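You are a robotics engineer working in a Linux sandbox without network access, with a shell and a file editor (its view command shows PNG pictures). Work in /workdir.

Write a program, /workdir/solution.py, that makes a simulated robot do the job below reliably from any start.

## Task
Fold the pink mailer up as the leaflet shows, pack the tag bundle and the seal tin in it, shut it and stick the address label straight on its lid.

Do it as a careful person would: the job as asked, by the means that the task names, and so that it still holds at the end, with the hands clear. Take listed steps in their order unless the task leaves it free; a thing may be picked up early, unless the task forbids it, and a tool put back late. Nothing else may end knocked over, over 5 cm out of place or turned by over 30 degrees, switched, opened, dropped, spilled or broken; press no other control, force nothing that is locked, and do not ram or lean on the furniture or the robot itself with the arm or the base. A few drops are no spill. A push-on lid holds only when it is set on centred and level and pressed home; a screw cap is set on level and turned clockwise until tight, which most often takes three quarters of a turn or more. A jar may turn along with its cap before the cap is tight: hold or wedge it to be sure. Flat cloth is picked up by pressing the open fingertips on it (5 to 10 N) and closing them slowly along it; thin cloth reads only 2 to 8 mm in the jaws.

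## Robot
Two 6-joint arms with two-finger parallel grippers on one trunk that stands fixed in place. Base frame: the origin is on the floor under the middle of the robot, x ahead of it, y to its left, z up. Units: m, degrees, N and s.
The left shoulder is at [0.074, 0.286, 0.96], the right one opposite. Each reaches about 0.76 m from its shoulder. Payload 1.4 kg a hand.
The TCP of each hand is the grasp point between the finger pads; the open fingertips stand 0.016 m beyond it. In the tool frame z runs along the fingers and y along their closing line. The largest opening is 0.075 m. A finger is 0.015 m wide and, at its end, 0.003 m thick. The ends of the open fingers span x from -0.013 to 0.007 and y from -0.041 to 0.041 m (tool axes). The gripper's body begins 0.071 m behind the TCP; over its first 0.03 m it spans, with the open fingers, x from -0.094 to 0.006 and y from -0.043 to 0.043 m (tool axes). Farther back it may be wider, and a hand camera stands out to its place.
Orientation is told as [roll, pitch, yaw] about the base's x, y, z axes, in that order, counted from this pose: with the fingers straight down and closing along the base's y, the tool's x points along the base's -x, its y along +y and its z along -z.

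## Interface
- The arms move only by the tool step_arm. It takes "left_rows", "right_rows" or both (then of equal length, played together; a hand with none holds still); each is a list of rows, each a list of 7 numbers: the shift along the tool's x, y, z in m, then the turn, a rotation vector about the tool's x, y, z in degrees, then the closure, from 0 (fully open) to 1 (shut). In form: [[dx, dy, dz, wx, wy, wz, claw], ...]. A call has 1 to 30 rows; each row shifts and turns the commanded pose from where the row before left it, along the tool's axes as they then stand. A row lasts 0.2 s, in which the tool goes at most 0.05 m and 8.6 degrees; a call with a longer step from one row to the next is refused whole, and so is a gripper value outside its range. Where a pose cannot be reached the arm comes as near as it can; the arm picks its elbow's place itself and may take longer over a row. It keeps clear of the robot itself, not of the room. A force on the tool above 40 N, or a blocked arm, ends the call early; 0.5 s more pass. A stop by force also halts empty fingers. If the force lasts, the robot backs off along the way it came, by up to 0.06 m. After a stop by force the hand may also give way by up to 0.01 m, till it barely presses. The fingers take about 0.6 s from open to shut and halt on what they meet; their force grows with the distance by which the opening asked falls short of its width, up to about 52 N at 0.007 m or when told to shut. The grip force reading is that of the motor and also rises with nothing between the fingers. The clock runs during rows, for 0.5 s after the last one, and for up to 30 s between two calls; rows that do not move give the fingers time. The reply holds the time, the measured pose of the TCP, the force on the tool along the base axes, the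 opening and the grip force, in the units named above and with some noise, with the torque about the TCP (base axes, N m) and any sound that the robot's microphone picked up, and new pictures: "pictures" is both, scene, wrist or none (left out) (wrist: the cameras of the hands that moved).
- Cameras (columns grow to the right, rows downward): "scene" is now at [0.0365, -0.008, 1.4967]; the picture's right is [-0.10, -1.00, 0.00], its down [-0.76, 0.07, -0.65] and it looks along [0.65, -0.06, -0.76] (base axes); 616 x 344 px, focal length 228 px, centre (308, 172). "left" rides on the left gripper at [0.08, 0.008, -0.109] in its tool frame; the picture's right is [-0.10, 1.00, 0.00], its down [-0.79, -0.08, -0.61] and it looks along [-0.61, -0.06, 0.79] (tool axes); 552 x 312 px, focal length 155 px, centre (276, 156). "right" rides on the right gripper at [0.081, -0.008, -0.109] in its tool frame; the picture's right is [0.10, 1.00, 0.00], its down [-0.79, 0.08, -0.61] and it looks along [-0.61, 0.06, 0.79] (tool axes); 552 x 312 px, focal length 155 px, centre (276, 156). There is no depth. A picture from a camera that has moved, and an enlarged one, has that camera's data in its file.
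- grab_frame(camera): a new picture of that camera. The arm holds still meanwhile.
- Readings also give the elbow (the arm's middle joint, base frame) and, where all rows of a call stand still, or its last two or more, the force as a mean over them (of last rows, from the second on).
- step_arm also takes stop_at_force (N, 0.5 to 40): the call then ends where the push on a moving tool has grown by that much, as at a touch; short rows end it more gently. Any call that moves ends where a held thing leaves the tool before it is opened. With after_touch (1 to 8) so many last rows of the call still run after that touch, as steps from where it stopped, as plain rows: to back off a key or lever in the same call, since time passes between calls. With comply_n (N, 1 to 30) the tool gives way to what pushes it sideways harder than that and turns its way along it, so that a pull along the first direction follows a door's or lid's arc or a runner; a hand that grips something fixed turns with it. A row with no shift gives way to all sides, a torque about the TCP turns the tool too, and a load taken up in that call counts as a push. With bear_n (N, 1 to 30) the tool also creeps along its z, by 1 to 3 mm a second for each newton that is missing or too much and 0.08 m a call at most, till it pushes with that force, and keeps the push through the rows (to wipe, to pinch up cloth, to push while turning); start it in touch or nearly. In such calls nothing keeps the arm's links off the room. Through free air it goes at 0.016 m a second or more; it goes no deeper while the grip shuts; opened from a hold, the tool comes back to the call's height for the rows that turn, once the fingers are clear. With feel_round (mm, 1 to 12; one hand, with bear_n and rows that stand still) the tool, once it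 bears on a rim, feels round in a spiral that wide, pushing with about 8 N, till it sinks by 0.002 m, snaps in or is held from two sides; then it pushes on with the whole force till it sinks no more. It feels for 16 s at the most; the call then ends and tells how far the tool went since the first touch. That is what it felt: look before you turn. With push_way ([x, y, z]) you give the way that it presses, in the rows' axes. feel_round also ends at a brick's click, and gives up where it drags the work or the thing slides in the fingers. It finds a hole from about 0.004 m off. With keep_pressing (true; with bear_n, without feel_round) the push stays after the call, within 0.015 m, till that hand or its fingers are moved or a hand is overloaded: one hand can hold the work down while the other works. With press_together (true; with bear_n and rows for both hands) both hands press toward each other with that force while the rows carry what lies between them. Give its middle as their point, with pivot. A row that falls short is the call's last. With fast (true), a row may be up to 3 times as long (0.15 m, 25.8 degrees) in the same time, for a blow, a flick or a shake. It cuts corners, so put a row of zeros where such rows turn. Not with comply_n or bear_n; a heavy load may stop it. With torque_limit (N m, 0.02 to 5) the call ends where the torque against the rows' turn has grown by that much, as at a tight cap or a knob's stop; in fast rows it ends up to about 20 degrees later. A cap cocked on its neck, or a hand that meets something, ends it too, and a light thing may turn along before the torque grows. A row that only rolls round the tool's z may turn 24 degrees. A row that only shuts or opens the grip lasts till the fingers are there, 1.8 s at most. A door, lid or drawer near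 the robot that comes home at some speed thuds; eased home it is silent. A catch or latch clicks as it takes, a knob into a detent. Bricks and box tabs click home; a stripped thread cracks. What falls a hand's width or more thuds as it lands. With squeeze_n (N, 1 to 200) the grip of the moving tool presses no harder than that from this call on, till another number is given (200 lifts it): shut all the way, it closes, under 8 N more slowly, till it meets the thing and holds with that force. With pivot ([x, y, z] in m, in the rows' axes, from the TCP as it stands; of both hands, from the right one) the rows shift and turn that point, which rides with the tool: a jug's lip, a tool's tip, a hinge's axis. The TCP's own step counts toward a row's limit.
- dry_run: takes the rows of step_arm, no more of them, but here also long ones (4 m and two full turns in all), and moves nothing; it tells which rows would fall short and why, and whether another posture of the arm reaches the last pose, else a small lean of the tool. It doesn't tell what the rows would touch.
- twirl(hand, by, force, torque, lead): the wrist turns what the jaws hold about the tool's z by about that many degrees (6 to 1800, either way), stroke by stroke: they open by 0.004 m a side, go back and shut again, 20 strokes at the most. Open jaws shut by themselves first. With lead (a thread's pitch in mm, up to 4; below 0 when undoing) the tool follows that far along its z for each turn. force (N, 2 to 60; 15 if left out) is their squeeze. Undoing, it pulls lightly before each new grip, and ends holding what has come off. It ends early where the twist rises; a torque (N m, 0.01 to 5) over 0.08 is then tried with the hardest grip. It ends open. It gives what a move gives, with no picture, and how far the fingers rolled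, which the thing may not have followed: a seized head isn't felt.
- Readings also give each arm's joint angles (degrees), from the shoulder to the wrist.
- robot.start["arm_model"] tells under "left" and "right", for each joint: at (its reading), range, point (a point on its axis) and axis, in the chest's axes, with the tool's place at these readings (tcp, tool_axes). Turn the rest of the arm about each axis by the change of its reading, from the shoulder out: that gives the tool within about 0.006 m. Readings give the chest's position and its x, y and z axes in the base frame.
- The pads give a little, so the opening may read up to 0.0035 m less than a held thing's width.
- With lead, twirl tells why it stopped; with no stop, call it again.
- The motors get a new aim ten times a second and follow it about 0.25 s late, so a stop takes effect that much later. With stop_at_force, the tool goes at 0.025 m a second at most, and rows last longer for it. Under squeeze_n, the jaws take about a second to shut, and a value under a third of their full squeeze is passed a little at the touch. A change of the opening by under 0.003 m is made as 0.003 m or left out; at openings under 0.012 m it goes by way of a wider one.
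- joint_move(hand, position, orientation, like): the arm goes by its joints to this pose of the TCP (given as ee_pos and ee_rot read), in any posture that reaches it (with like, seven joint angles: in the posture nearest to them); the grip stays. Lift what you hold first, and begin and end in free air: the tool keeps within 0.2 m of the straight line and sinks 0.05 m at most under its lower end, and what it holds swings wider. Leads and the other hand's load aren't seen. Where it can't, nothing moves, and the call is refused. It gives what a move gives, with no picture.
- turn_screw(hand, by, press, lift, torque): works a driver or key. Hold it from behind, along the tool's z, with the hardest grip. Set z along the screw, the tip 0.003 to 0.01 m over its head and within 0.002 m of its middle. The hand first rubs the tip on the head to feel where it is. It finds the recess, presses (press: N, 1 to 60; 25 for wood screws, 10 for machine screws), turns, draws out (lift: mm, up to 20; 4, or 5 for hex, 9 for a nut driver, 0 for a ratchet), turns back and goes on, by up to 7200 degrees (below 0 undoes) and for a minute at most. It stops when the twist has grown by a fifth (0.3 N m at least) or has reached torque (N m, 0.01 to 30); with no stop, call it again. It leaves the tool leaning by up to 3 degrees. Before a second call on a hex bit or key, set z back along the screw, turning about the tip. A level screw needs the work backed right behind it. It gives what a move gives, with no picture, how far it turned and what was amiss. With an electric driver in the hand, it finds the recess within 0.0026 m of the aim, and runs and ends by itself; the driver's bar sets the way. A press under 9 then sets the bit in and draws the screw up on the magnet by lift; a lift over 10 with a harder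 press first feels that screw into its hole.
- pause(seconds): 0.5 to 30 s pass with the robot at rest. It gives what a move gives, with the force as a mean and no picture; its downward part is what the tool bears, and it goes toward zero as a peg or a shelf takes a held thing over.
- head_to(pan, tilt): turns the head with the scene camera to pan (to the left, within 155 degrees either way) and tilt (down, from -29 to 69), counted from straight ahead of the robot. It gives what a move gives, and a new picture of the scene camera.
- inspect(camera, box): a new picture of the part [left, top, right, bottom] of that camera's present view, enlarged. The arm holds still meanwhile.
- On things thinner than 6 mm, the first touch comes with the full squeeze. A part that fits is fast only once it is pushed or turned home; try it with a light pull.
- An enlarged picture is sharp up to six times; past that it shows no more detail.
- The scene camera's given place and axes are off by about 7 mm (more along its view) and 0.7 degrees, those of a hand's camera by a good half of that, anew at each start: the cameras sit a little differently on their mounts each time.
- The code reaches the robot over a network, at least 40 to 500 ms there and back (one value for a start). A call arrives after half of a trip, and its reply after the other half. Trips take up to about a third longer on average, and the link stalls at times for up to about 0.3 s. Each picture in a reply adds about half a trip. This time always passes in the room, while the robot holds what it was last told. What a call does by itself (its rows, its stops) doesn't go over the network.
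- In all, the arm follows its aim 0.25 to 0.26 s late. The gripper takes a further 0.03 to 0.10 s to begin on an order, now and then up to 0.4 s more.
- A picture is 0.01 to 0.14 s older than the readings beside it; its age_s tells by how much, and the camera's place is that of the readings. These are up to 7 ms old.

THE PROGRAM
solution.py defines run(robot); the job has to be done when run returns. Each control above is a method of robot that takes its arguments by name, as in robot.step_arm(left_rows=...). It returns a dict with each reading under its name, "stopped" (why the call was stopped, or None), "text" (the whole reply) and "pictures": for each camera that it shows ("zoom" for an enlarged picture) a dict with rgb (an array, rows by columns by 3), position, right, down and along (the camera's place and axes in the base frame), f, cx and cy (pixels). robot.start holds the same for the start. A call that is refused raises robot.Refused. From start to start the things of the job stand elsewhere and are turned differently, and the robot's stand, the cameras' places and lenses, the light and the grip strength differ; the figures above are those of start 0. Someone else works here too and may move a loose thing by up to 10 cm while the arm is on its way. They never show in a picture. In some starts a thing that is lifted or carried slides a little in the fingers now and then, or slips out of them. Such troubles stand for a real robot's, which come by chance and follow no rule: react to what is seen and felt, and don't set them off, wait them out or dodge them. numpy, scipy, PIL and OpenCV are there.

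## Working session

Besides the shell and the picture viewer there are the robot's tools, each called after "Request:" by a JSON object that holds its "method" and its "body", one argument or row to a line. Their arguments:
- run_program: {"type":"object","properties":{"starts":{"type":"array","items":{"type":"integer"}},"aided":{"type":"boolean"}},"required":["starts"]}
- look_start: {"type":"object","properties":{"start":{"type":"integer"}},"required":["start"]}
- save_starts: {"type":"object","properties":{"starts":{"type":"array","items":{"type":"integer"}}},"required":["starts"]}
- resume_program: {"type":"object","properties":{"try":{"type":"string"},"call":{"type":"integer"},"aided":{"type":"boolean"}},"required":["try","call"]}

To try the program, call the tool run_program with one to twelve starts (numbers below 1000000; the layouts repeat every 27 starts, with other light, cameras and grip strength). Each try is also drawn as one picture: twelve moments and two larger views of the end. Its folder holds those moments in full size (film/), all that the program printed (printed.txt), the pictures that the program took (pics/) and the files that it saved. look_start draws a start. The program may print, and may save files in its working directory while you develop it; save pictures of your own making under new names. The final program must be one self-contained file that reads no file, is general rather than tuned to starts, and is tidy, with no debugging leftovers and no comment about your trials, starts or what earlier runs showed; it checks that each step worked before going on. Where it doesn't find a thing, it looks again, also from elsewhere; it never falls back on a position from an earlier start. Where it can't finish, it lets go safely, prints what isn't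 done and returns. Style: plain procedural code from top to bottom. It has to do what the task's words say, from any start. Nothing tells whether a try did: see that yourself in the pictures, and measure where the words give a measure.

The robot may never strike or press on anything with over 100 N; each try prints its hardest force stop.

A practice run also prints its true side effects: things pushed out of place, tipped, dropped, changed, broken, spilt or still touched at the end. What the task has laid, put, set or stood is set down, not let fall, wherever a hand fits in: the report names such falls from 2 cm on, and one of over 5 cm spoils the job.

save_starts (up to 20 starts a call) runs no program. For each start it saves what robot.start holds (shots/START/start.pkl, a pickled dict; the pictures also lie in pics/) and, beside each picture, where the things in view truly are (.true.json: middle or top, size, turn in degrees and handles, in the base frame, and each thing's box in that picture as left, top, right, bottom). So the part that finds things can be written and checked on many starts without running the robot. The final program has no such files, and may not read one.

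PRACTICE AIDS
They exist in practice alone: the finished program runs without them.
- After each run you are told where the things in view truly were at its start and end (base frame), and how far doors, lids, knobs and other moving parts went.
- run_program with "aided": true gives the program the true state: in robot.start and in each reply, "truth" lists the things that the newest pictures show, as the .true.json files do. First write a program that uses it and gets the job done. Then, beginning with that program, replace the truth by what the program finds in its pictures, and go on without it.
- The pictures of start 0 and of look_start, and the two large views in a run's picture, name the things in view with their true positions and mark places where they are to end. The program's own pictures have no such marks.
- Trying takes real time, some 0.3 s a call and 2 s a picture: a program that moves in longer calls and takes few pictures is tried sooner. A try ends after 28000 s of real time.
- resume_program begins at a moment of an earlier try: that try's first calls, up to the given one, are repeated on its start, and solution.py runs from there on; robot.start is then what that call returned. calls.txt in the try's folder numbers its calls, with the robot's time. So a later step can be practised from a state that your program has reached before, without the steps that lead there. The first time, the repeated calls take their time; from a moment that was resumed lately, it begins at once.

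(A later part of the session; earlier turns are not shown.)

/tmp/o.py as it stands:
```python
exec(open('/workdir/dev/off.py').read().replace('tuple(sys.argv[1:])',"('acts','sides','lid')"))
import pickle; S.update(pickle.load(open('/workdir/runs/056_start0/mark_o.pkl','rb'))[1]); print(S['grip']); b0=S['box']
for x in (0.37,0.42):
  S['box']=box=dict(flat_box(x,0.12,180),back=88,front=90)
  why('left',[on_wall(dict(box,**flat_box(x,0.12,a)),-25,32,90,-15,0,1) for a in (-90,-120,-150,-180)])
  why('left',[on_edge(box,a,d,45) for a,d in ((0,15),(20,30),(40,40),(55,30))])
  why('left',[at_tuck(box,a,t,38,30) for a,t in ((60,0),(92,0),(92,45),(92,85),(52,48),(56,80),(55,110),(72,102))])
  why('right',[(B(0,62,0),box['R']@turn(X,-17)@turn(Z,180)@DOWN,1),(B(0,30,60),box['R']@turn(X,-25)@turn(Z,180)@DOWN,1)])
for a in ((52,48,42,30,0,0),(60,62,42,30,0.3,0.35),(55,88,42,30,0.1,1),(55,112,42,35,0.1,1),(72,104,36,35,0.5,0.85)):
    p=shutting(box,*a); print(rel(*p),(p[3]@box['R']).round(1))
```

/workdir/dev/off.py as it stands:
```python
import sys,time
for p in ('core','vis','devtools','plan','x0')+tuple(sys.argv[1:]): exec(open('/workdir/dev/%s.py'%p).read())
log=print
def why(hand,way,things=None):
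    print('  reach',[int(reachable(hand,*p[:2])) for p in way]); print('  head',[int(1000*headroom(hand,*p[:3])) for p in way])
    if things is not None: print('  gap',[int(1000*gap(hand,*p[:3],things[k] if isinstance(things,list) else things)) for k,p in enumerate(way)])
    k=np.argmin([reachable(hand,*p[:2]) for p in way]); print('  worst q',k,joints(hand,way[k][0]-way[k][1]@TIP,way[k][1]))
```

```bash
cd /workdir; cat src/i_fold.py | head -170
```

```text
#= Getting ready
def survey():
    """Find the feeder, the desk's edge and the free room."""
    cam=S['head']=snapshot(); rough=locate('label',cam,(0.55,-0.2,FEEDER_TOP),0.3)
    S['label']=locate('label',snapshot(rough['p'],0.13),rough['p'],0.02); S['edge']=front_edge(cam); map_desk(cam)
    log_survey(cam)
    if S['label']['score']<0.9: raise RuntimeError('cannot see the label')
def measure():
    """Learn the flaws of the arms and cameras from views of the flat blank."""
    for _ in range(3):
        rest_head(S['box']); before=S['box']; views=[]
        for hand in HANDS:
            for stance in sorted(viewpoints(hand,spot(before,'base',0,40),10),key=lambda stance:joints(hand,*stance[:2])[5]): travel(hand,stance,0.05); views.append(hand_view(hand))
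            park(hand)
        look()
        if np.linalg.norm(S['box']['p']-before['p'])>0.004: continue
        flaws,S['box'],count=flaws_from(views,before); log_flaws(views,before,flaws,count)
        if count>=6 and rest_head(S['box']): break
    else: raise RuntimeError('could not measure the arms against the mailer')
    for hand in HANDS: S[hand]['flaws']=flaws[hand]
    survey(); look()
def get_ready():
    """Clear the view, find the mailer, and measure on it where both arms see it well."""
    S['box']=dict(lying_at(0.45,0.1,-90),**dict.fromkeys(CREASES,0)); S['head flaw']=(np.zeros(6),Z); park()
    S['reply']=S['robot'].head_to(pan=0,tilt=58); S['head']=snapshot(); S['box']=find_mailer(S['box'],S['head']); survey(); measure()
    if np.linalg.norm(spot(S['box'],'base',0,40)-shoulder('right'))>0.7:
        goal=edge_station(); insist('slide the blank nearer',lambda:off_goal(goal)[0]<4,nudge,goal,tries=10); measure()
#= Sliding the mailer on the desk
def planar(points): return points[...,0]+1j*points[...,1]
def footprint():
    """The rim of the flat or the folded mailer, its outward directions, and points all over it."""
    if S['locked']: return planar(BORDER[OWNER==0]),planar(OUTWARD[OWNER==0]),planar(POINTS['base'])
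    return planar(BORDER),planar(OUTWARD),planar(np.concatenate(list(POINTS.values())))
def shoves():
    """Pushes on the mailer's rim, each with the pole that it turns the mailer about, and how far."""
    point,outward,solid=footprint(); centre=solid.mean(); radius=np.abs(solid-centre).mean()
    free=np.abs((point+0.016*outward)[:,None]-solid).min(1)>0.0148
    if S['locked']: free&=np.abs(point[:,None]-planar(PANELS['base']['outline'])).min(1)>0.014
    choices=np.broadcast_arrays(point[free][1::3,None,None],outward[free][1::3,None,None],np.radians([-16,0,16])[:,None],np.array([0.007,0.014,0.026,0.045,0.07,0.1]))
    point,outward,slant,length=(a.ravel() for a in choices); force=-outward*np.exp(1j*slant)
    spin=(np.conj(point-centre)*force).imag/radius**2+1e-6; pole=centre+1j*force/spin
    return point,outward,pole,np.sign(spin)*length/np.abs(point-pole)
def misplacement(place,facing,goal,rim):
    """How far the mailer is from a goal (place, facing, slack), 1 being near, and how tight it lies."""
    rim=place[...,None]+facing[...,None]*rim; tight=np.maximum(0,0.025-space(rim)).max(-1); off=(place-goal[0])/goal[1]; slack=goal[2]
    if S['locked']: tight=tight+np.maximum(0,S['edge'][1]+0.005-(rim/planar(S['edge'][0])).real).max(-1)
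    return np.sqrt((off.real/slack[0])**2+(off.imag/slack[1])**2+(np.angle(facing/goal[1])/slack[2])**2)+tight*200,tight
def edge_station():
    """Where the blank's front wall juts over the desk's edge and its sides lie free."""
    inward=planar(S['edge'][0]); places=inward*(S['edge'][1]+0.06+1j*np.arange(0.11,0.26,0.01))
    tight=np.maximum(0,0.035-space(places[:,None]-1j*inward*planar(BORDER))).max(1)
    return places[np.argmin(tight*5+np.abs(places.imag-0.13))],-1j*inward,(0.025,0.008,0.07)
def off_goal(goal): return misplacement(planar(S['box']['p']),planar(S['box']['R'][:,0]),goal,footprint()[0])
def plan_stroke(hand,points,things):
    """The shut fingertips' way through these points."""
    axes=leanings((0,22,42),6); lowest=(CORNERS@axes[:,2].T).min(0)[:,None]*Z
    costs=np.max([trouble(hand,point-lowest,axes,1,things) for point in (points[0],points[0]+0.04*Z,points[-1])],0)/2+1-axes[:,2,2]**2; k=costs.argmin()
    return costs[k],(hand,points-lowest[k],axes[k])
def stroke(hand,tips,R,most=4):
    down=0*Z if S['locked'] else -Z; end=tips[-1]-(0.014 if S['locked'] else 0.006)*unit(tips[-1]-tips[-2]); way=[(b,R,1,1.5*unit(b-a)+2*down) for a,b in zip(tips,tips[1:])]
    travel(hand,(tips[0]+0.04*Z,R,1)); go(hand,(tips[0]+0.006*Z,R,1)); settle(hand)
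    go(hand,[(tips[0],R,1,down*k/2) for k in range(5)],step=0.003); follow(hand,way[:1]+way+way[-1:]*4,most)
    log_lag(hand,'nudge')
    go(hand,[(end,R,1,down),(end+0.04*Z,R,1)])
def under_board(box): return 0 if S['locked'] else on_board(card(box)[:,:3],-0.004).sum()
def swing_clear():
    """Pin the blank under a finger, and turn it about that to draw it out from under the board."""
    box=S['box']; pivot=spot(box,'base',95,0,0.75)
    def swung(angle): return dict(box,p=pivot+turn(Z,angle)@(box['p']-pivot),R=turn(Z,angle)@box['R'])
    angle=3+min(range(0,22,3),key=lambda angle:under_board(swung(angle))); states=[swung(part) for part in np.linspace(0,angle,6)]
    points=np.array([spot(box,'base',-185,66,-0.75)]+[spot(state,'base',-185,55,-0.75) for state in states])
    pushing=affordable(plan_stroke('left',points,thinned(S['room'])),'swing the blank clear')
    hold('right',affordable(plan_press('right',[pivot],np.r_[sweep('left',[(tip,pushing[2],1) for tip in pushing[1]]),S['room']]),'pin the blank'),22)
    stroke(*pushing,8); back_off('right'); S['maybe']=[box]; S['box']=states[-1]
def nudge(goal):
    """Push the mailer once by its rim, looking two pushes ahead."""
    if under_board(S['box'])>6: return swing_clear()
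    box=S['box']; place,facing=planar(box['p']),planar(box['R'][:,0]); now,tight=off_goal(goal); height,wide=(0.044,0.008) if S['locked'] else (0,0)
    point,outward,pole,angle=shoves(); rim=np.unique(point)[::2]; spin=np.exp(1j*angle); shift=pole*(1-spin); room=thinned(S['room']); options=[]
    places,facings=place+facing*shift,facing*spin; after,tighter=misplacement(places,facings,goal,rim)
    first=np.argsort(after+1000*np.maximum(0,tighter-max(tight,0.01)))[:200]; onward=places[first,None]+facings[first,None]*shift,facings[first,None]*spin
    second=np.argsort(misplacement(*onward,goal,rim[:1])[0],1)[:,:40]; later=misplacement(*(np.take_along_axis(a,second,1) for a in onward),goal,rim)[0].min(1)
    for i,cost in sorted(zip(first,np.minimum(after[first],0.75*later+0.25*after[first]+0.3)),key=lambda pair:pair[1]):
        if cost>cheapest(options)[0]: break
        line=place+facing*np.r_[point[i]+(0.014+2*wide)*outward[i],pole[i]+(point[i]+(0.004+wide/2)*outward[i]-pole[i])*np.exp(1j*angle[i]*np.linspace(0,1,5))]
        points=np.c_[line.real,line.imag,np.full(6,DESK+height)]
        if space(line).min()<0.012 or inside_edge(points).min()<0.012: continue
        more,pushing=cheapest([plan_stroke(hand,points,room) for hand in HANDS])
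        if more<4: options.append((cost+more,(i,pushing)))
    i,pushing=affordable(cheapest(options),'push the mailer',np.inf if options else 0)
    log('nudge',pushing[0],'now %.1f'%now,np.round(point[i]*1000),'to',np.round(places[i]*1000),np.degrees(np.angle(facings[i])).round())
    stroke(*pushing); box.update(lying_at(places[i].real,places[i].imag,np.degrees(np.angle(facings[i]))))
#= Raising the back and the front wall
def over_edge(flat,tilt): return tipped(flat,-tilt,-inside_edge(flat['p']))
def see_tilted(flat):
    """Where the blank that is tilted over the desk's edge would lie if it were level, and its tilt."""
    cam=snapshot(*middle_of(flat,S['head'])); rough=max(range(0,36,2),key=lambda tilt:likeness(over_edge(flat,tilt),cam))
    def make(x): return over_edge(slid(flat,*x[:3]),x[3]),cam
    fits=[fit(make,[0,0,0,rough+more],[0.01,0.01,4,8],(16,12,8,5,3))[0] for more in (-4,0,4)]; x=max(fits,key=lambda x:likeness(*make(x)))
    log('tilted',x*[1e3,1e3,1,1]); log_picture(cam,'seesaw',make(x)[0])
    return slid(flat,*x[:3]),x[3]
def seesaw(flat,stance):
    """Press the jutting front wall down, on an arc round the desk's edge, until the lid has risen."""
    lever=-inside_edge(stance[0]); angle=16; hover('right',stance,0.006); go('right',stance,step=0.003)
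    for _ in range(4):
        inward,down=direction(angle)*[-lever,lever]+[lever,0]
        go('right',(stance[0]+(inward+0.15*down)*S['edge'][0]-down*Z,stance[1],1,-1.5*Z),step=0.003,hold=2); flat,tilt=see_tilted(flat)
        log_lag('right','seesaw')
        if tilt>=17: return flat,tilt
        angle+=min(8,21-tilt)
    raise RuntimeError('the blank did not tilt over the edge')
def wing_grip(slant): return 'left wing',np.array([-0.098,0.182,0]),turn(Z,slant)@turn(Y,-90)@turn(Z,90)@DOWN
def wing_states(flat,tilt,goal,bend,top):
    """The blank held by its wing: drawn from the edge to its goal, and with its back wall raised."""
    flat=dict(flat,**{'left wing':bend}); goal=dict(flat,p=goal['p'],R=goal['R']); path=[on_the_way(flat,goal,share) for share in (0,0.3,0.6,1)]
    drawn=[tipped(state,-angle,-min(0.113,inside_edge(state['p']))) for state,angle in zip(path,np.linspace(tilt,13,4))]
    return drawn,[dict(goal,back=angle) for angle in np.linspace(20,top,4)]
def on_the_way(a,b,share): return dict(b,**dict(zip('pR',between((a['p'],a['R']),(b['p'],b['R']),share))))
def plan_wing(flat,tilt):
    room=thinned(S['room']); options=[]
    for goal in [station(0.39,0.13,yaw) for yaw in (-80,-90,-68)]:
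        tight=400*crowding(goal)
        for slant,bend,top in [(slant,bend,top) for slant in (0,8,16,26) for bend in (20,26,33) for top in (75,65,55)]:
            grip=wing_grip(slant); drawn,arc=wing_states(flat,tilt,goal,bend,top); entry=entry_of(over_edge(flat,tilt),grip,**{'left wing':bend})
            cost=worst('left',entry+[gripping(state,grip) for state in drawn+arc],room)+tight+bend/15+(75-top)/5
            options.append((cost,(grip,entry,drawn,arc)))
    return cheapest(options)
def lift_lid():
    """Tilt the blank over the desk's edge, pinch a wing, draw it back and lift the lid by that."""
    goal=edge_station(); insist("slide the blank to the desk's edge",lambda:off_goal(goal)[0]<1.3,nudge,goal,tries=14)
    flat=S['box']; entry=affordable(plan_wing(flat,20),'pinch the wing')[1]
    things=np.r_[sweep('left',entry),raised(card(over_edge(flat,21))),S['room']]; inside=1000*inside_edge(flat['p'])
    points=[spot(flat,'base',x,max(-103,-inside-lever),0.75) for lever in (36,30,24) for x in (20,50,-30)]
    pressing=affordable(plan_press('right',points,things,(0,18,32,40,48,55)),'tilt the blank',40)
    flat,tilt=seesaw(flat,pressing); grip,entry,drawn,arc=affordable(plan_wing(flat,tilt),'pinch the wing'); S['box']=over_edge(flat,tilt)
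    take('left',grip,entry); log_peek(); go('right',(pressing[0]+0.008*Z,pressing[1],1),step=0.004); back_off('right'); park('right')
    carry('left',drawn+arc[:1]); look(others=[flat],tilt=3); seen=level(S['box'])
    arc=[dict(state,p=seen['p'],R=seen['R']) for state in arc]; grip=S['left']['grip']=grip_at(arc[0],'left wing',S['left']['goal'])
    things=np.concatenate([sweep('left',[gripping(state,grip) for state in arc]),S['room']]+[raised(card(state)) for state in arc])
    hold('right',affordable(plan_hold('right',[(50,-15),(70,-25),(110,-15)],things),'hold the blank'),height=0.015)
    carry('left',arc[1:],hold=20); log_peek(); carry('left',[dict(arc[0],back=springs_back_to(arc[-1]['back'])+4)]); release('left'); back_off('right')
def bend_back(spots,top):
    """Hold the blank down and push its back wall over to this angle, by the lid."""
    box=S['box']; box.update({'left wing':0,'back':box['back']+min(0,box['lid'])*0.7,'lid':max(0,box['lid'])}); low=dict(box,back=max(18,box['back']-6))
    top+=np.clip(springs_back_to(top)+3-box['back'],0,7)*(box['back']>72); things=np.r_[taken_by('left',plan_fold('left',low,'back',spots,top)[1]),raised(card(box))]
    holding=affordable(plan_hold('right',[(60,-25),(110,-15),(130,0),(150,0),(170,0)],things),'hold the mailer')
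    plan=affordable(plan_fold('left',low,'back',spots,top,sweep('right',[holding])),'bend the back wall over',40)
    hold('right',holding,20); enter('left',plan); bend('left',plan,1.5 if top<135 else 3); box['back']=springs_back_to(top); back_off('right')
def toward_hinge(box):
    """Far out on the lid while the push is level; near its crease, to spare that, once it is downward."""
    return np.interp(box['back'],[108,142],[208,120])
def crowding(box):
    """By how much the mailer, or the left hand that is to raise its lid, is too near to other things."""
    balls=card(box); low=balls[balls[:,2]<BOARD_TOP+0.005]; apart=cdist(np.r_[balls[:,:3],[spot(box,'base',-190,170,90)]],S['room'][:,:3])-S['room'][:,3]
    return max(0,0.03-space(planar(low)).min(),0.02-apart.min(),(0.11-apart[-1].min())/2*(box['back']<66))
def station(x,y,yaw,**angles):
    """The mailer at a place near (x, y) that leaves it on the desk and clear of other things."""
    states=[dict(S['box'],**lying_at(max(x+dx,S['edge'][1]+0.07),y+dy,yaw),**angles) for dx in (0,-0.015,-0.03,-0.045) for dy in np.arange(-0.05,0.12,0.01)]
    return min(states,key=lambda state:5*crowding(state)+np.hypot(*(state['p'][:2]-[x,y])))
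def home(): return station(0.39,0.13,-80)
def lies_near(goal,reach,swing): return np.linalg.norm(S['box']['p']-goal['p'])<reach and abs(wrapped(heading(S['box']['R'])-heading(goal['R'])))<swing
def shift_to(goal):
    """Take the open mailer by its front wall as far toward the goal as one grip allows."""
    rest=S['box']['front']; box=dict(S['box'],front=max(rest,80)); goal=dict(box,p=goal['p'],R=goal['R']); options=[]
    for share in (1,0.6,0.35):
        states=[on_the_way(box,goal,part) for part in np.linspace(0,share,5)]
        for hand in HANDS:
            cost,grip=plan_grip(hand,[-25,25],states,S['room'],(-15,0,15,35)); options.append((cost+(1-share)*8,(hand,grip,states)))
    hand,grip,states=affordable(cheapest(options),'move the mailer',40); grip_wall(hand,grip)
    carry(hand,[dict(state,p=state['p']+0.004*Z) for state in states]+states[-1:]); release(hand); S['box']['front']=rest
```

```bash
cd /workdir; cat src/i_fold.py | tail -n +171
```

```text
def bring_to(goal,reach=0.04,swing=11):
    if S['box']['front']>30: insist('move the mailer into place',lambda:lies_near(goal,reach,swing),shift_to,goal)
def at_home(action,*arguments):
    bring_to(station(0.395,0.14,-86)); action(*arguments)
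def tip_onto_lid():
    flat=S['box']; top=flat['back']-8; states=[flat]+[tipped(flat,tilt,back=top) for tilt in np.linspace(0,top,5)[1:]]
    plan=affordable(plan_push('left','back',[('lid',x,y) for y in (190,160) for x in (-40,0)],states,[0,0.03,0.03,0.03,0.25],4,-1),'tip the mailer')
    enter('left',plan); S['maybe']=[flat]; S['box']=states[-1]
    go('left',plan['way'][:-1],step=0.015); go('left',plan['way'][-1:],step=0.004); go('left',plan['leave'],step=0.015); park()
    look('back',others=[tipped(flat,top+more,back=top+more) for more in (-8,8)],tilt=5)
def raise_front():
    """Tip the mailer onto its lid, pinch the front wall, and keep that upright while setting it down."""
    if tilt_of(S['box'])<20: tip_onto_lid()
    now=S['box']; flat=level(now); options=[]
    if tilt_of(now)<20: S['box']=flat; raise RuntimeError('the mailer did not stay tipped')
    S['box']=flat; goal=home(); S['box']=now
    _,y,z=(spot(now,'front',0,-113.3)-flat['p'])@flat['R']*1000; tilt=np.arcsin(np.clip((z-57)/112,0,1))
    def over(box,grip,y,z,claw): return spot(box,'base',grip[0],y,z),box['R']@turn(Y,grip[1])@turn(Z,grip[2])@DOWN,claw
    path=[on_the_way(flat,goal,share) for share in (0.2,0.6,0.9,1)]
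    for grip in [(x,lean,roll) for x in (45,-45) for lean in (0,15,30,45) for roll in (0,180)]:
        way=[over(flat,grip,y+13,z+25,0.3),over(flat,grip,y+13,z-28,0.3),over(flat,grip,y+13,z-28,1)]
        way+=[over(box,grip,56-112*np.cos(t),112*np.sin(t)+29,1) for box,t in zip(path,np.linspace(tilt,0,4))]+[over(goal,grip,-56,29,0.3),over(goal,grip,-62,85,0.3)]
        options.append((worst('right',way,around('right'))+grip[1]/60+(grip[0]<0)/2,(grip,way)))
    grip,way=affordable(cheapest(options),'pinch the front wall')
    travel('right',way[0]); go('right',way[1]); settle('right'); S['right']['grip']=grip; go('right',way[2],hold=2); log('opening',opening('right')); log_peek()
    go('right',way[3:7],step=0.012,hold=20); log_peek(); go('right',way[7],hold=2); S['right']['grip']=None; go('right',way[8]); S['box']=dict(goal,front=48)
#= The ears
def fold_back_ear(hand):
    box=S['box']; s=-SIDE[hand]; name=hand+' back ear'; other=OTHER[hand]; held=dict(box,back=min(box['back'],73)); spots=[(name,s*120,75)]
    things=np.r_[taken_by(hand,plan_fold(hand,held,name,spots,148)[1]),raised(card(held,all_but('back',*branch('lid'))))]
    prop=affordable(plan_prop(other,[-s*10,-s*30,-s*50],80,things),'prop the back wall',45)
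    plan=affordable(plan_fold(hand,held,name,spots,148,sweep(other,[prop])),'fold the '+name)
    hold(other,narrowed(prop,0.45),14); go(other,[(*narrowed(prop,claw),-14*Z) for claw in np.linspace(0.45,0,5)[1:]]); S['box']=held
    enter(hand,plan); bend(hand,plan); held[name]=86; park(hand)
    go(other,(*narrowed(prop,0.45),-5*Z)); back_off(other)
def fold_front_ear(hand):
    box=S['box']; s=-SIDE[hand]; name=hand+' front ear'; other=OTHER[hand]; held=dict(box,front=80); spots=[(name,s*120,-85)]
    things=np.r_[taken_by(hand,plan_fold(hand,held,name,spots,142)[1]),raised(card(box,branch('back')))]
    grip=affordable(plan_grip(other,[s*20,-s*25,-s*40],[held,dict(box,front=90)],things),'hold the front wall')
    plan=affordable(plan_fold(hand,held,name,spots,142,sweep(other,[gripping(held,grip)])),'fold the '+name)
    grip_wall(other,grip); carry(other,[held],12); enter(hand,plan); bend(hand,plan); S['box'][name]=86; park(hand)
    release(other); S['box']['front']=max(box['front'],55)
def plan_ear_grip(hand,upright,things):
    """A grip on a back ear by which the back wall can be kept upright."""
    name=hand+' back ear'; box=S['box']; near=np.r_[raised(card(box,all_but(name))),S['room']]; things=thinned(things); options=[]
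    for lean,roll in [(lean,roll) for lean in (25,32,39,46,53) for roll in (90,-90)]:
        grip=grip_at(upright,name,(spot(upright,name,-112*SIDE[hand],84),upright['R']@turn(X,lean)@turn(Z,roll)@DOWN))
        options.append((2*worst(hand,entry_of(box,grip,back=84),near,0.018)+worst(hand,[gripping(upright,grip)],things)+lean/60,grip))
    return cheapest(options)
def lean_lid_back():
    """Bend the lid away from the tray, so that its wings cannot catch the rising sides."""
    box=S['box']; upright=dict(box,back=90); states=[dict(upright,lid=angle) for angle in np.linspace(box['lid']+8,-54,5)]; options=[]
    for hand,other in OTHER.items():
        cost,grip=plan_ear_grip(other,upright,np.r_[raised(card(states[0],all_but(other+' back ear'))),S['room']])
        spots=[('lid',-SIDE[hand]*x,y) for y in (205,180) for x in (55,25)]
        more,plan=plan_push(hand,'lid',spots,states,[0,0.1,0.16,0.16,0.16],1,-1,sweep(other,[gripping(upright,grip)])); options.append((cost+more,(hand,other,grip,plan)))
    hand,other,grip,plan=affordable(cheapest(options),'lean the lid back',40)
    take(other,grip,entry_of(box,grip,back=84)); carry(other,[upright],5); carry(other,[upright],14)
    enter(hand,plan); bend(hand,plan,1.5); S['box'].update(back=86,lid=-22); park(hand); release(other)
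#= The side walls
def direction(angle): return np.array([np.cos(np.radians(angle)),np.sin(np.radians(angle))])
def straddle(box,s,upper,lean,width,push,y=-11):
    """Jaws across side s, given by the upper or inner fingertip's (x, z) and their width in mm."""
    middle=upper+direction(-lean)*width/2
    return spot(box,'base',s*middle[0],y,middle[1]),box['R']@turn(Y,s*lean)@turn(X,29)@turn(Z,90)@DOWN,closure(width/1000),box['R']@[s*push[0],0,push[1]]
def raising(box,s,k):
    """The k-th of seven stances that lift a side from underneath."""
    angle,out,width=((14,38,0),(26,38,0),(40,38,0),(52,36,0),(64,30,30),(77,24,45),(90,20,45))[k]; normal=direction(angle+90)
    return straddle(box,s,[85.8,0]+direction(angle)*(63+out)-normal*3,55,width,normal*1.9,np.interp(angle,[14,52],[-30,-11]))
def rolling(box,s):
    """One finger stays outside the wall while the other rolls the lining over the ears."""
    way=[]
    for angle in (115,140,165,190):
        normal=direction(angle+90); way.append(straddle(box,s,[85.8,58.7]+direction(angle)*24-normal,55,45,np.minimum(normal*6,[-2,9])))
    return way
def locking(box,s):
    """Crease the rim, take the lining down inside, and pinch and rock it until its tabs click."""
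    stations=[(53,53,20,(-2,-14)),(35,36,34,(0,-5)),(15,31,44,(0,-2)),(-4,28,48,(0,-1)),(-4,14,49,(0,0)),(-4,0,50,(0,0)),(3,7,50,(0,0)),(8,7,50,(0,0)),(8,0,50,(0,-2)),(0,0,50,(0,-2))]; way=[]
    for lean,ajar,depth,push in stations:
        upper=[80.4,59]-depth*direction(90-ajar); way.append(straddle(box,s,upper,lean,max(5,(87-upper[0])/direction(lean)[0])+8*(lean>50),push))
    return way
def lifted(box):
    """The mailer held up for a finger to get under a side: only its front, while it is limp."""
    return dict(box,p=box['p']+0.04*Z) if S['locked'] else tipped(box,22,front=68)
def side_ways(hand,start,end):
    """The mailer's states and the hand's stances, from under the side to half way up."""
    s=-SIDE[hand]; states=[dict(on_the_way(start,end,share),front=88 if S['locked'] else 78) for share in (0,0.1,0.4,0.7,1)]
    way=[raising(state,s,k) for k,state in enumerate(states)]; tip,R=way[0][:2]
    return states,[(tip+start['R']@[s*x,0,z],R,1) for x,z in ((0.032,0.03),(0.032,-0.012),(0,-0.012),(0,0))],way
def side_station(hand):
    """Where to lift the mailer for a finger to get under a side, and where to close that side."""
    s=-SIDE[hand]; room=thinned(S['room']); options=[]
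    for y,yaw in [(y,yaw) for y in (0.15,0.17,0.2,0.23) for yaw in (-90,-82,-98)]:
        end=dict(station(0.385,y,yaw,**{hand+' wall':50}),front=90,**{hand+' wall':S['box'][hand+' wall']}); cost=worst(hand,[raising(end,s,k) for k in (3,5,6)]+rolling(end,s)+locking(end,s),room)+abs(yaw+90)/20+abs(y-0.15)*20
        for aside,up in [(aside,up) for aside in (0,0.04,0.08) for up in (0,0.04,0.08)[:3 if S['locked'] else 1]]:
            start=dict(end,p=end['p']+[0,-SIDE[hand]*aside,up]); _,entry,way=side_ways(hand,start,end)
            options.append((cost+worst(hand,entry+way,room)+10*(aside+up),(start,end)))
    return affordable(cheapest(options),'close the %s side'%hand)
def raise_side(hand,start,end):
    """Lift the gripped mailer, get a finger under its side and bend that up while setting it down."""
    s=-SIDE[hand]; other=OTHER[hand]; box=S['box']; states,entry,way=side_ways(hand,start,end)
    if S['locked']: carry(other,[dict(box,p=box['p']+0.02*Z),lifted(start)])
    else: carry(other,[dict(box,front=80),dict(start,front=80),tipped(start,12,front=68),lifted(start)])
    log_peek(); travel(hand,entry[0]); go(hand,entry[1:],step=0.012); carry(other,states[:1],0 if S['locked'] else 6)
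    move({hand:way,other:[(*gripping(state,S[other]['grip']),-6*Z*(state['p'][2]<DESK+0.002)) for state in states]},step=0.012); carry(other,[end],14)
    follow(hand,[raising(end,s,5),raising(end,s,6)],3); go(hand,[raising(end,s,k)[:3] for k in (5,4,3,2)]); S['box'][hand+' wall']=50; back_off(hand)
def push_upright(hand):
    box=S['box']; states=[dict(box,back=angle) for angle in np.linspace(box['back']-5,98,3)]
    plan=affordable(plan_push(hand,'back',[('lid',-SIDE[hand]*65,y) for y in (165,145,200)],states,[0,0.04,0.08],0,things=around(hand)),'push the back wall upright')
    enter(hand,plan); go(hand,plan['way'],step=0.012,hold=15); log_peek(); go(hand,plan['leave']); box['back']=85
def meeting(box,hand):
    """The way from outside a half raised side to where its lining lies over the ears."""
    s=-SIDE[hand]
    if box[hand+' rim']+box[hand+' lining']>40: way=[straddle(box,s,np.array([x,26])-70*direction(-55),55,70,(push,0)) for x,push in ((135,0),(105,-1),(88,-2))]+rolling(box,s)[2:]
    else: way=[raising(box,s,k) for k in range(int(np.clip(box[hand+' wall']/13-1.7,0,4)),7)]+rolling(box,s)
    return [drawn_back(way[0],0.05),way[0][:3]],way[1:]
def lock_side(hand):
    """Roll the lining over the ears and rock it until its tabs click into the base."""
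    box=S['box']; S['heard']=''; entry,way=meeting(box,hand); travel(hand,entry[0]); go(hand,entry[1]); settle(hand); follow(hand,way,3); log_peek()
    way=locking(box,-SIDE[hand]); rock=[(way[6:8],0.025,2),(way[8],0.025,3),(way[9],0.025,2)]
    lay=[(way[0],0.008,12),(way[1:4],0.008,1),(way[4:6],0.002,3),*rock,*rock]; rise=[([stance[:3] for stance in way[4:0:-1]],0.008,0)]
    for part,step,rest in lay+2*(rise+lay):
        if 'click' in S['heard']: break
        go(hand,part,step=step,hold=rest)
        if rest==12: log_peek()
    log('heard',S['heard']); go(hand,(None,None,None),hold=2); log_peek(); go(hand,(None,None,closure(opening(hand)+0.02)),hold=3); back_off(hand,0.07)
    box.update(dict.fromkeys(side_parts(hand),90),front=88,back=88)
def stays_closed(hand):
    """Whether a side that no hand holds stands closed; if its tabs are out, it springs open."""
    parts=side_parts(hand); sprung=dict(S['box'],**dict(zip(parts,(50,42,60,80,80))),front=88 if S['locked'] else 52)
    look(*parts[:3],others=[sprung]); wall,rim,lining=(S['box'][n] for n in parts[:3])
    return wall>80 and wall+rim+lining>255
def close_side(hand):
    s=-SIDE[hand]; other=OTHER[hand]; wall=hand+' wall'; start,end=side_station(hand); states=side_ways(hand,start,end)[0]
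    things=np.r_[sweep(hand,[raising(end,s,4)]+rolling(end,s)+locking(end,s)),S['room']]
    states=[lifted(start)]+states+[end]
    grip_wall(other,affordable(plan_side_grip(other,states,things) if S['locked'] else plan_grip(other,[-s*20,-s*30,-s*40],states,things),'hold the mailer',40))
    if S['box'][wall]<25: raise_side(hand,start,end)
    else: carry(other,[dict(S['box'],front=85),dict(end,front=85),end]); carry(other,[end],14)
    park(hand); look(wall)
    if S['box'][wall]<25: raise RuntimeError('the side slipped off the finger')
    if not S['locked']: push_upright(hand)
    lock_side(hand); park(hand); release(other); park(other)
    if 'click' in S['heard'] or stays_closed(hand):
        S['box'].update(dict.fromkeys(side_parts(hand),90),front=88,back=88); S['locked']|={'front','back',*side_parts(hand)}
def fold_up():
    step('ready',get_ready)
    step('back',insist,'lift the lid',bent('back',17),lift_lid,moved=['back'])
    step('half',insist,'raise the back wall',bent('back',42),bend_back,[('tuck',-55,235),('lid',-68,212)],108,moved=['back'])
    step('front',insist,'raise the front wall',bent('front',30),raise_front,moved=['front','back'])
    step('over',insist,'stand the back wall up',bent('back',84),at_home,bend_back,[('lid',-66,toward_hinge)],152,moved=['back','lid'])
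    for hand in ('right','left'): step('b'+hand,insist,'fold the %s back ear'%hand,bent(hand+' back ear',58),at_home,fold_back_ear,hand,moved=[hand+' back ear'])
    step('lean',insist,'lean the lid back',lambda:S['box']['lid']<-9,at_home,lean_lid_back,moved=['back','lid'])
    for hand in ('right','left'): step('f'+hand,insist,'fold the %s front ear'%hand,bent(hand+' front ear',58),at_home,fold_front_ear,hand,moved=['front',hand+' front ear'])
    for hand in HANDS: step('s'+hand,insist,'close the %s side'%hand,lambda:hand+' wall' in S['locked'],close_side,hand,moved=side_parts(hand)[:3])
```

```bash
cd /workdir; cat dev/hooks.py; cat dev/o.py; ls dev; ls runs/093_start0 | head -50
```

```text
import pickle,base64,time,os,traceback,sys
from PIL import Image
np.set_printoptions(precision=3,suppress=True,linewidth=190)
DEV=dict(n=0,pic=0,skip=None,stop=None,truth=[],t=time.time())
def log(*a):
    with open('log.txt','a') as f: print('[%d]'%DEV['n'],*a,file=f)
def log_if(c,*a):
    if c: log(*a)
class Counted:
    def __init__(s,robot): s._r=robot; s.start=robot.start; s.Refused=robot.Refused
    def __getattr__(s,name):
        def call(**kw):
            r=getattr(s._r,name)(**kw); DEV['n']+=1
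            if isinstance(r,dict):
                if 'truth' in r and r.get('pictures'): DEV['truth']=r['truth']
                for l in r['text'].split('\n'):
                    if 'heard' in l: log('  SOUND',l)
                open('raw.txt','a').write('[%d] F %s %s %s\n'%(DEV['n'],[int(np.linalg.norm(r[h+'_ft_force'])) for h in HANDS if h+'_ft_force' in r],name,[l[:150] for l in r['text'].split('\n') if not re.match('(left|right|chest|head|t:)',l)]))
                if r.get('stopped'): log('  stopped:',r['stopped'][:90])
            return r
        return call
SHORT={n:''.join(w[0] for w in n.split()).upper() if ' ' in n else n for n in CREASES}; SHORT.update({'left wing':'LG','right wing':'RG'})
TN={'front':'front wall','back':'back wall','lid':'lid','tuck':'tuck flap'}
for w in HANDS: TN.update({w+' front ear':w+' front ear',w+' back ear':w+' back ear',w+' wall':w+' outer wall',w+' rim':w+' wall top',w+' lining':w+' inner wall',w+' wing':w+' lid wing'})
def true_parts():
    T={t['name'].replace('pink mailer ',''):t for t in DEV['truth']}; m=T.get('pink mailer')
    if m and 'back wall' not in T and m['tilt']<3:
        kids=[n for n in ('left back ear','right back ear') if n in T]
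        if kids:
            b=dict(lying_at(*m['centre'][:2],m['yaw']),**dict.fromkeys(CREASES,0)); b.update({n:T[n]['now'] for n in kids})
            def off(a): return sum((spot(dict(b,back=a),n,(109.4 if 'right' in n else -109.4),85.3)[2]-T[n]['centre'][2])**2+((spot(dict(b,back=a),n,(109.4 if 'right' in n else -109.4),85.3)-T[n]['centre'])@b['R'][:,1])**2 for n in kids)
            T['back wall']=dict(now=min(range(0,180),key=off)+0.01)
    return T
def true_text(box=None):
    T=true_parts(); s=''
    if 'pink mailer' in T: m=T['pink mailer']; s+='T(%d %d %d %d t%d) '%(*[round(1000*v) for v in m['centre']],m['yaw'],m['tilt'])
    for n in CREASES:
        t=T[TN[n]]['now'] if TN[n] in T else None; e=box[n] if box else None
        if (n in S['locked'] and box) or max(abs(t or 0),abs(e or 0))<3: continue
        s+=' %s %s'%(SHORT[n],'?' if t is None else '%.0f'%t)+('' if e is None or (t is not None and abs(e-t)<3.5) else '/%.0f'%e)
    return s
def save(im,tag):
    DEV['pic']+=1; Image.fromarray(np.ascontiguousarray(im)).save('v%03d_%03d_%s.jpg'%(DEV['n'],DEV['pic'],tag),quality=88)
def light(cam): return {k:cam[k] for k in ('p','R','f','centre','rgb','robot') if k in cam}
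def log_picture(cam,tag,box=None):
    im=np.array(cam['rgb'])
    if box:
        for u in visible_borders(box,cam)[1][::2]: cv2.circle(im,tuple(np.round(u).astype(int)),1,(0,255,0),-1)
    save(im,tag)
    if tag!='look': log('   ',tag,true_text())
def log_look(cam,guesses,ranges,tilt,quality):
    b=S['box']; log('  look (%d %d %d t%d) %.2f'%(*(b['p'][:2]*1000).round(),round(heading(b['R'])),round(tilt_of(b)),quality['share']),true_text(b)); log_picture(cam,'look',b)
    pickle.dump(dict(cam=light(cam),guesses=guesses,ranges=ranges,tilt=tilt,locked=set(S['locked']),truth=DEV['truth'],box=b),open('look%03d.pkl'%DEV['n'],'wb'))
def log_peek(tag='peek'):
    if DEV.get('peek',1): log_picture(snapshot(S['box']['p']+0.05*Z,0.15),tag)
def log_lag(hand,tag): log('    %s %s lag'%(tag,hand),(lag(hand)@S['box']['R']*1000).round().astype(int),'push %.1f'%np.linalg.norm(S[hand]['push']))
def log_survey(cam):
    T=true_parts(); L=S['label']; t=T.get('address label'); log('survey label',L['p'][:2],round(heading(L['R'])),'%.2f'%L['score'],t and (t['centre'][:2],t['yaw']),'edge',S['edge'][0][1].round(3),S['edge'][1].round(3))
    if S['left']['flaws'] is not USUAL_FLAWS:
        im=np.array(cam['rgb']); z=snapshot(placed(L,np.array([0,-0.08,-0.04])),0.16); pickle.dump(dict(cam=light(cam),zoom=light(z),truth=DEV['truth'],box=S['box'],label=L),open('survey.pkl','wb'))
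        for u in project(cam,S['room'][:,:3]): cv2.circle(im,tuple(np.round(u).astype(int)),1,(255,0,0),-1)
        cv2.line(im,*[tuple(project(cam,S['edge'][0]*S['edge'][1]+np.cross(Z,S['edge'][0])*y+Z*DESK).astype(int)) for y in (-0.3,0.4)],(0,255,255)); save(im,'room')
def log_sight(name,cam,thing):
    t=true_parts().get(name); log('  sight',name,(thing['p']*1000).round(),round(heading(thing['R'])),'%.2f'%thing['score'],t and ((np.array(t['centre'])*1000).round(),t['yaw'],t['tilt']))
    im=np.array(cam['rgb'])
    for u in project(cam,goods_balls(name,thing)[:,:3]-0.012*Z) if name in GOODS else project(cam,placed(thing,block((-30,0,30),(-42.5,0,42.5),[0]))): cv2.circle(im,tuple(np.round(np.clip(u,-999,9999)).astype(int)),1,(255,0,0),-1)
    save(im,'sight'); pickle.dump(dict(cam=light(cam),name=name,thing=thing,truth=DEV['truth'],label=S['label'],box=S['box']),open('sight%03d.pkl'%DEV['n'],'wb'))
def log_label(tag):
    cam=snapshot(S['box']['p']+0.06*Z,0.11); save(cam['rgb'],tag); T=true_parts(); t,m=T.get('address label'),T.get('pink mailer')
    if t and m: log('  LABEL',tag,((np.array(t['centre'])-m['centre'])@turn(Z,m['yaw'])*1000).round(),'yaw',wrapped(t['yaw']-m['yaw'],180),'tilt',t['tilt'],t.get('foot_top_z'))
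def log_flaws(views,before,flaws,count):
    log('flaws',count,flaws['left'][10:13]*1000,flaws['right'][10:13]*1000); pickle.dump(dict(views=[dict(v,cam=light(v['cam'])) for v in views],box=before),open('views.pkl','wb'))
def step(tag,action,*a,**k):
    if DEV['skip']:
        if DEV['skip']!=tag: return
        DEV['skip']=None
    st={k:v for k,v in S.items() if k not in('robot','reply')}; st['reply']={k:v for k,v in S['reply'].items() if k not in ('pictures','truth')}
    pickle.dump((DEV['n'],tag,st),open('mark_%s.pkl'%tag,'wb')); log('#### %s  t=%.0f real=%.0f'%(tag,S['reply'].get('t',0),time.time()-DEV['t']))
    if DEV['stop']==tag: raise KeyboardInterrupt
    action(*a,**k)
def run(robot):
    robot=Counted(robot)
    if 'BLOB' in globals():
        import zlib
        DEV['n'],DEV['skip'],st=pickle.loads(zlib.decompress(base64.b64decode(BLOB))); S.update(st,robot=robot); S.setdefault('seen',True); S['head']['rgb']=np.zeros((344,616,3),'u1')
    else: begin(robot)
    try: globals().get('experiment',dev_job)(); log('FINISHED real=%.0f'%(time.time()-DEV['t']))
    except KeyboardInterrupt: log('HALT')
    except Exception: log('FAILED',traceback.format_exc()[-(90 if 'could not' in traceback.format_exc()[-90:] else 700):])
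    if DEV.get('away',1): robot.head_to(pan=150,tilt=-25)
def dev_job():
    for f in ('fold_up','pack_up','shut_up','label_up'):
        if f in globals(): globals()[f]()
_insist=insist
def insist(what,done,action,*a,**k):
    if DEV.get('once',1) and 'slide' not in what and 'turn' not in what and 'place' not in what: k['tries']=DEV.get('once',1)
    _insist(what,done,action,*a,**k)
import sys,time,pickle,glob,json,os
from PIL import Image
for p in sorted(glob.glob('/workdir/src/*.py')): exec(compile(open(p).read(),p,'exec'))
np.set_printoptions(precision=3,suppress=True,linewidth=190)
log=print
def mark(*a): pass
def draw(box,cam,k=1):
    im=cv2.resize(np.ascontiguousarray(cam['rgb']),None,fx=k,fy=k,interpolation=cv2.INTER_CUBIC)
    for u in visible_borders(box,cam)[1]: cv2.circle(im,tuple(np.round((u+0.5)*k-0.5).astype(int)),1,(0,255,0),-1)
    return im
def sheet(ims,cols,path='/tmp/m.png',scale=1):
    ims=list(ims); ims+=[ims[0]*0]*(-len(ims)%cols); im=np.vstack([np.hstack(ims[k:k+cols]) for k in range(0,len(ims),cols)]); Image.fromarray(cv2.resize(im,None,fx=scale,fy=scale,interpolation=cv2.INTER_AREA)).save(path)
def why(hand,way,things=None):
    print('  reach',[int(reachable(hand,*p[:2])) for p in way]); print('  head',[int(1000*headroom(hand,*p[:3])) for p in way])
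    if things is not None: print('  gap',[int(1000*gap(hand,*p[:3],things[k] if isinstance(things,list) else things)) for k,p in enumerate(way)])
    k=np.argmin([reachable(hand,*p[:2]) for p in way]); print('  worst q',k,joints(hand,way[k][0]-way[k][1]@TIP,way[k][1]))
def log_if(*a): pass
def restore(f):
    n,tag,st=pickle.load(open(f,'rb')); S.update(st)
def rel(p,R,*_): return '(%d,%d,%d l%d,%d x%d,%d,%d)'%(*((p-S['box']['p'])@S['box']['R']*1000),*(-R[:,2]@S['box']['R']*10)[:2].round(),*(R[:,0]@S['box']['R']*10).round())
def pic(f):
    j=json.load(open(f[:-4]+'.json')); j['rgb']=np.array(Image.open(f).convert('RGB')); return camera(j)
acts.py
acts_old.py
acts_old2.py
b.py
bench.py
build.py
cal1.py
cal2.py
cal3.py
core.py
devtools.py
e1.py
e10.py
e11.py
e12.py
e13.py
e14.py
e15.py
e16.py
e17.py
e18.py
e19.py
e2.py
e20.py
e21.py
e22.py
e23.py
e24.py
e25.py
e26.py
e27.py
e28.py
e29.py
e3.py
e30.py
e31.py
e32.py
e33.py
e34.py
e35.py
e36.py
e37.py
e38.py
e39.py
e4.py
e40.py
e41.py
e42.py
e43.py
e44.py
e45.py
e46.py
e47.py
e48.py
e49.py
e5.py
e6.py
e7.py
e8.py
e9.py
ears.py
ed.py
f.sh
hooks.py
lab0.py
lib0.py
lid.py
mont.py
o.py
off.py
plan.py
plan_old.py
s.sh
sides.py
topdown.py
v.sh
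vis.py
vis0.py
x0.py
calls.txt
film
film.png
log.txt
look070.pkl
look075.pkl
look087.pkl
look099.pkl
look111.pkl
look130.pkl
look146.pkl
look163.pkl
look171.pkl
look183.pkl
look200.pkl
look219.pkl
look239.pkl
look258.pkl
look277.pkl
look297.pkl
look314.pkl
look348.pkl
look364.pkl
look394.pkl
look426.pkl
look438.pkl
look457.pkl
look469.pkl
look488.pkl
look506.pkl
look517.pkl
look539.pkl
look557.pkl
look589.pkl
look621.pkl
mark_back.pkl
mark_bleft.pkl
mark_bright.pkl
mark_curl.pkl
mark_fleft.pkl
mark_fright.pkl
mark_front.pkl
mark_half.pkl
mark_lean.pkl
mark_lid.pkl
mark_over.pkl
mark_ready.pkl
mark_sea.pkl
mark_sleft.pkl
mark_sright.pkl
```

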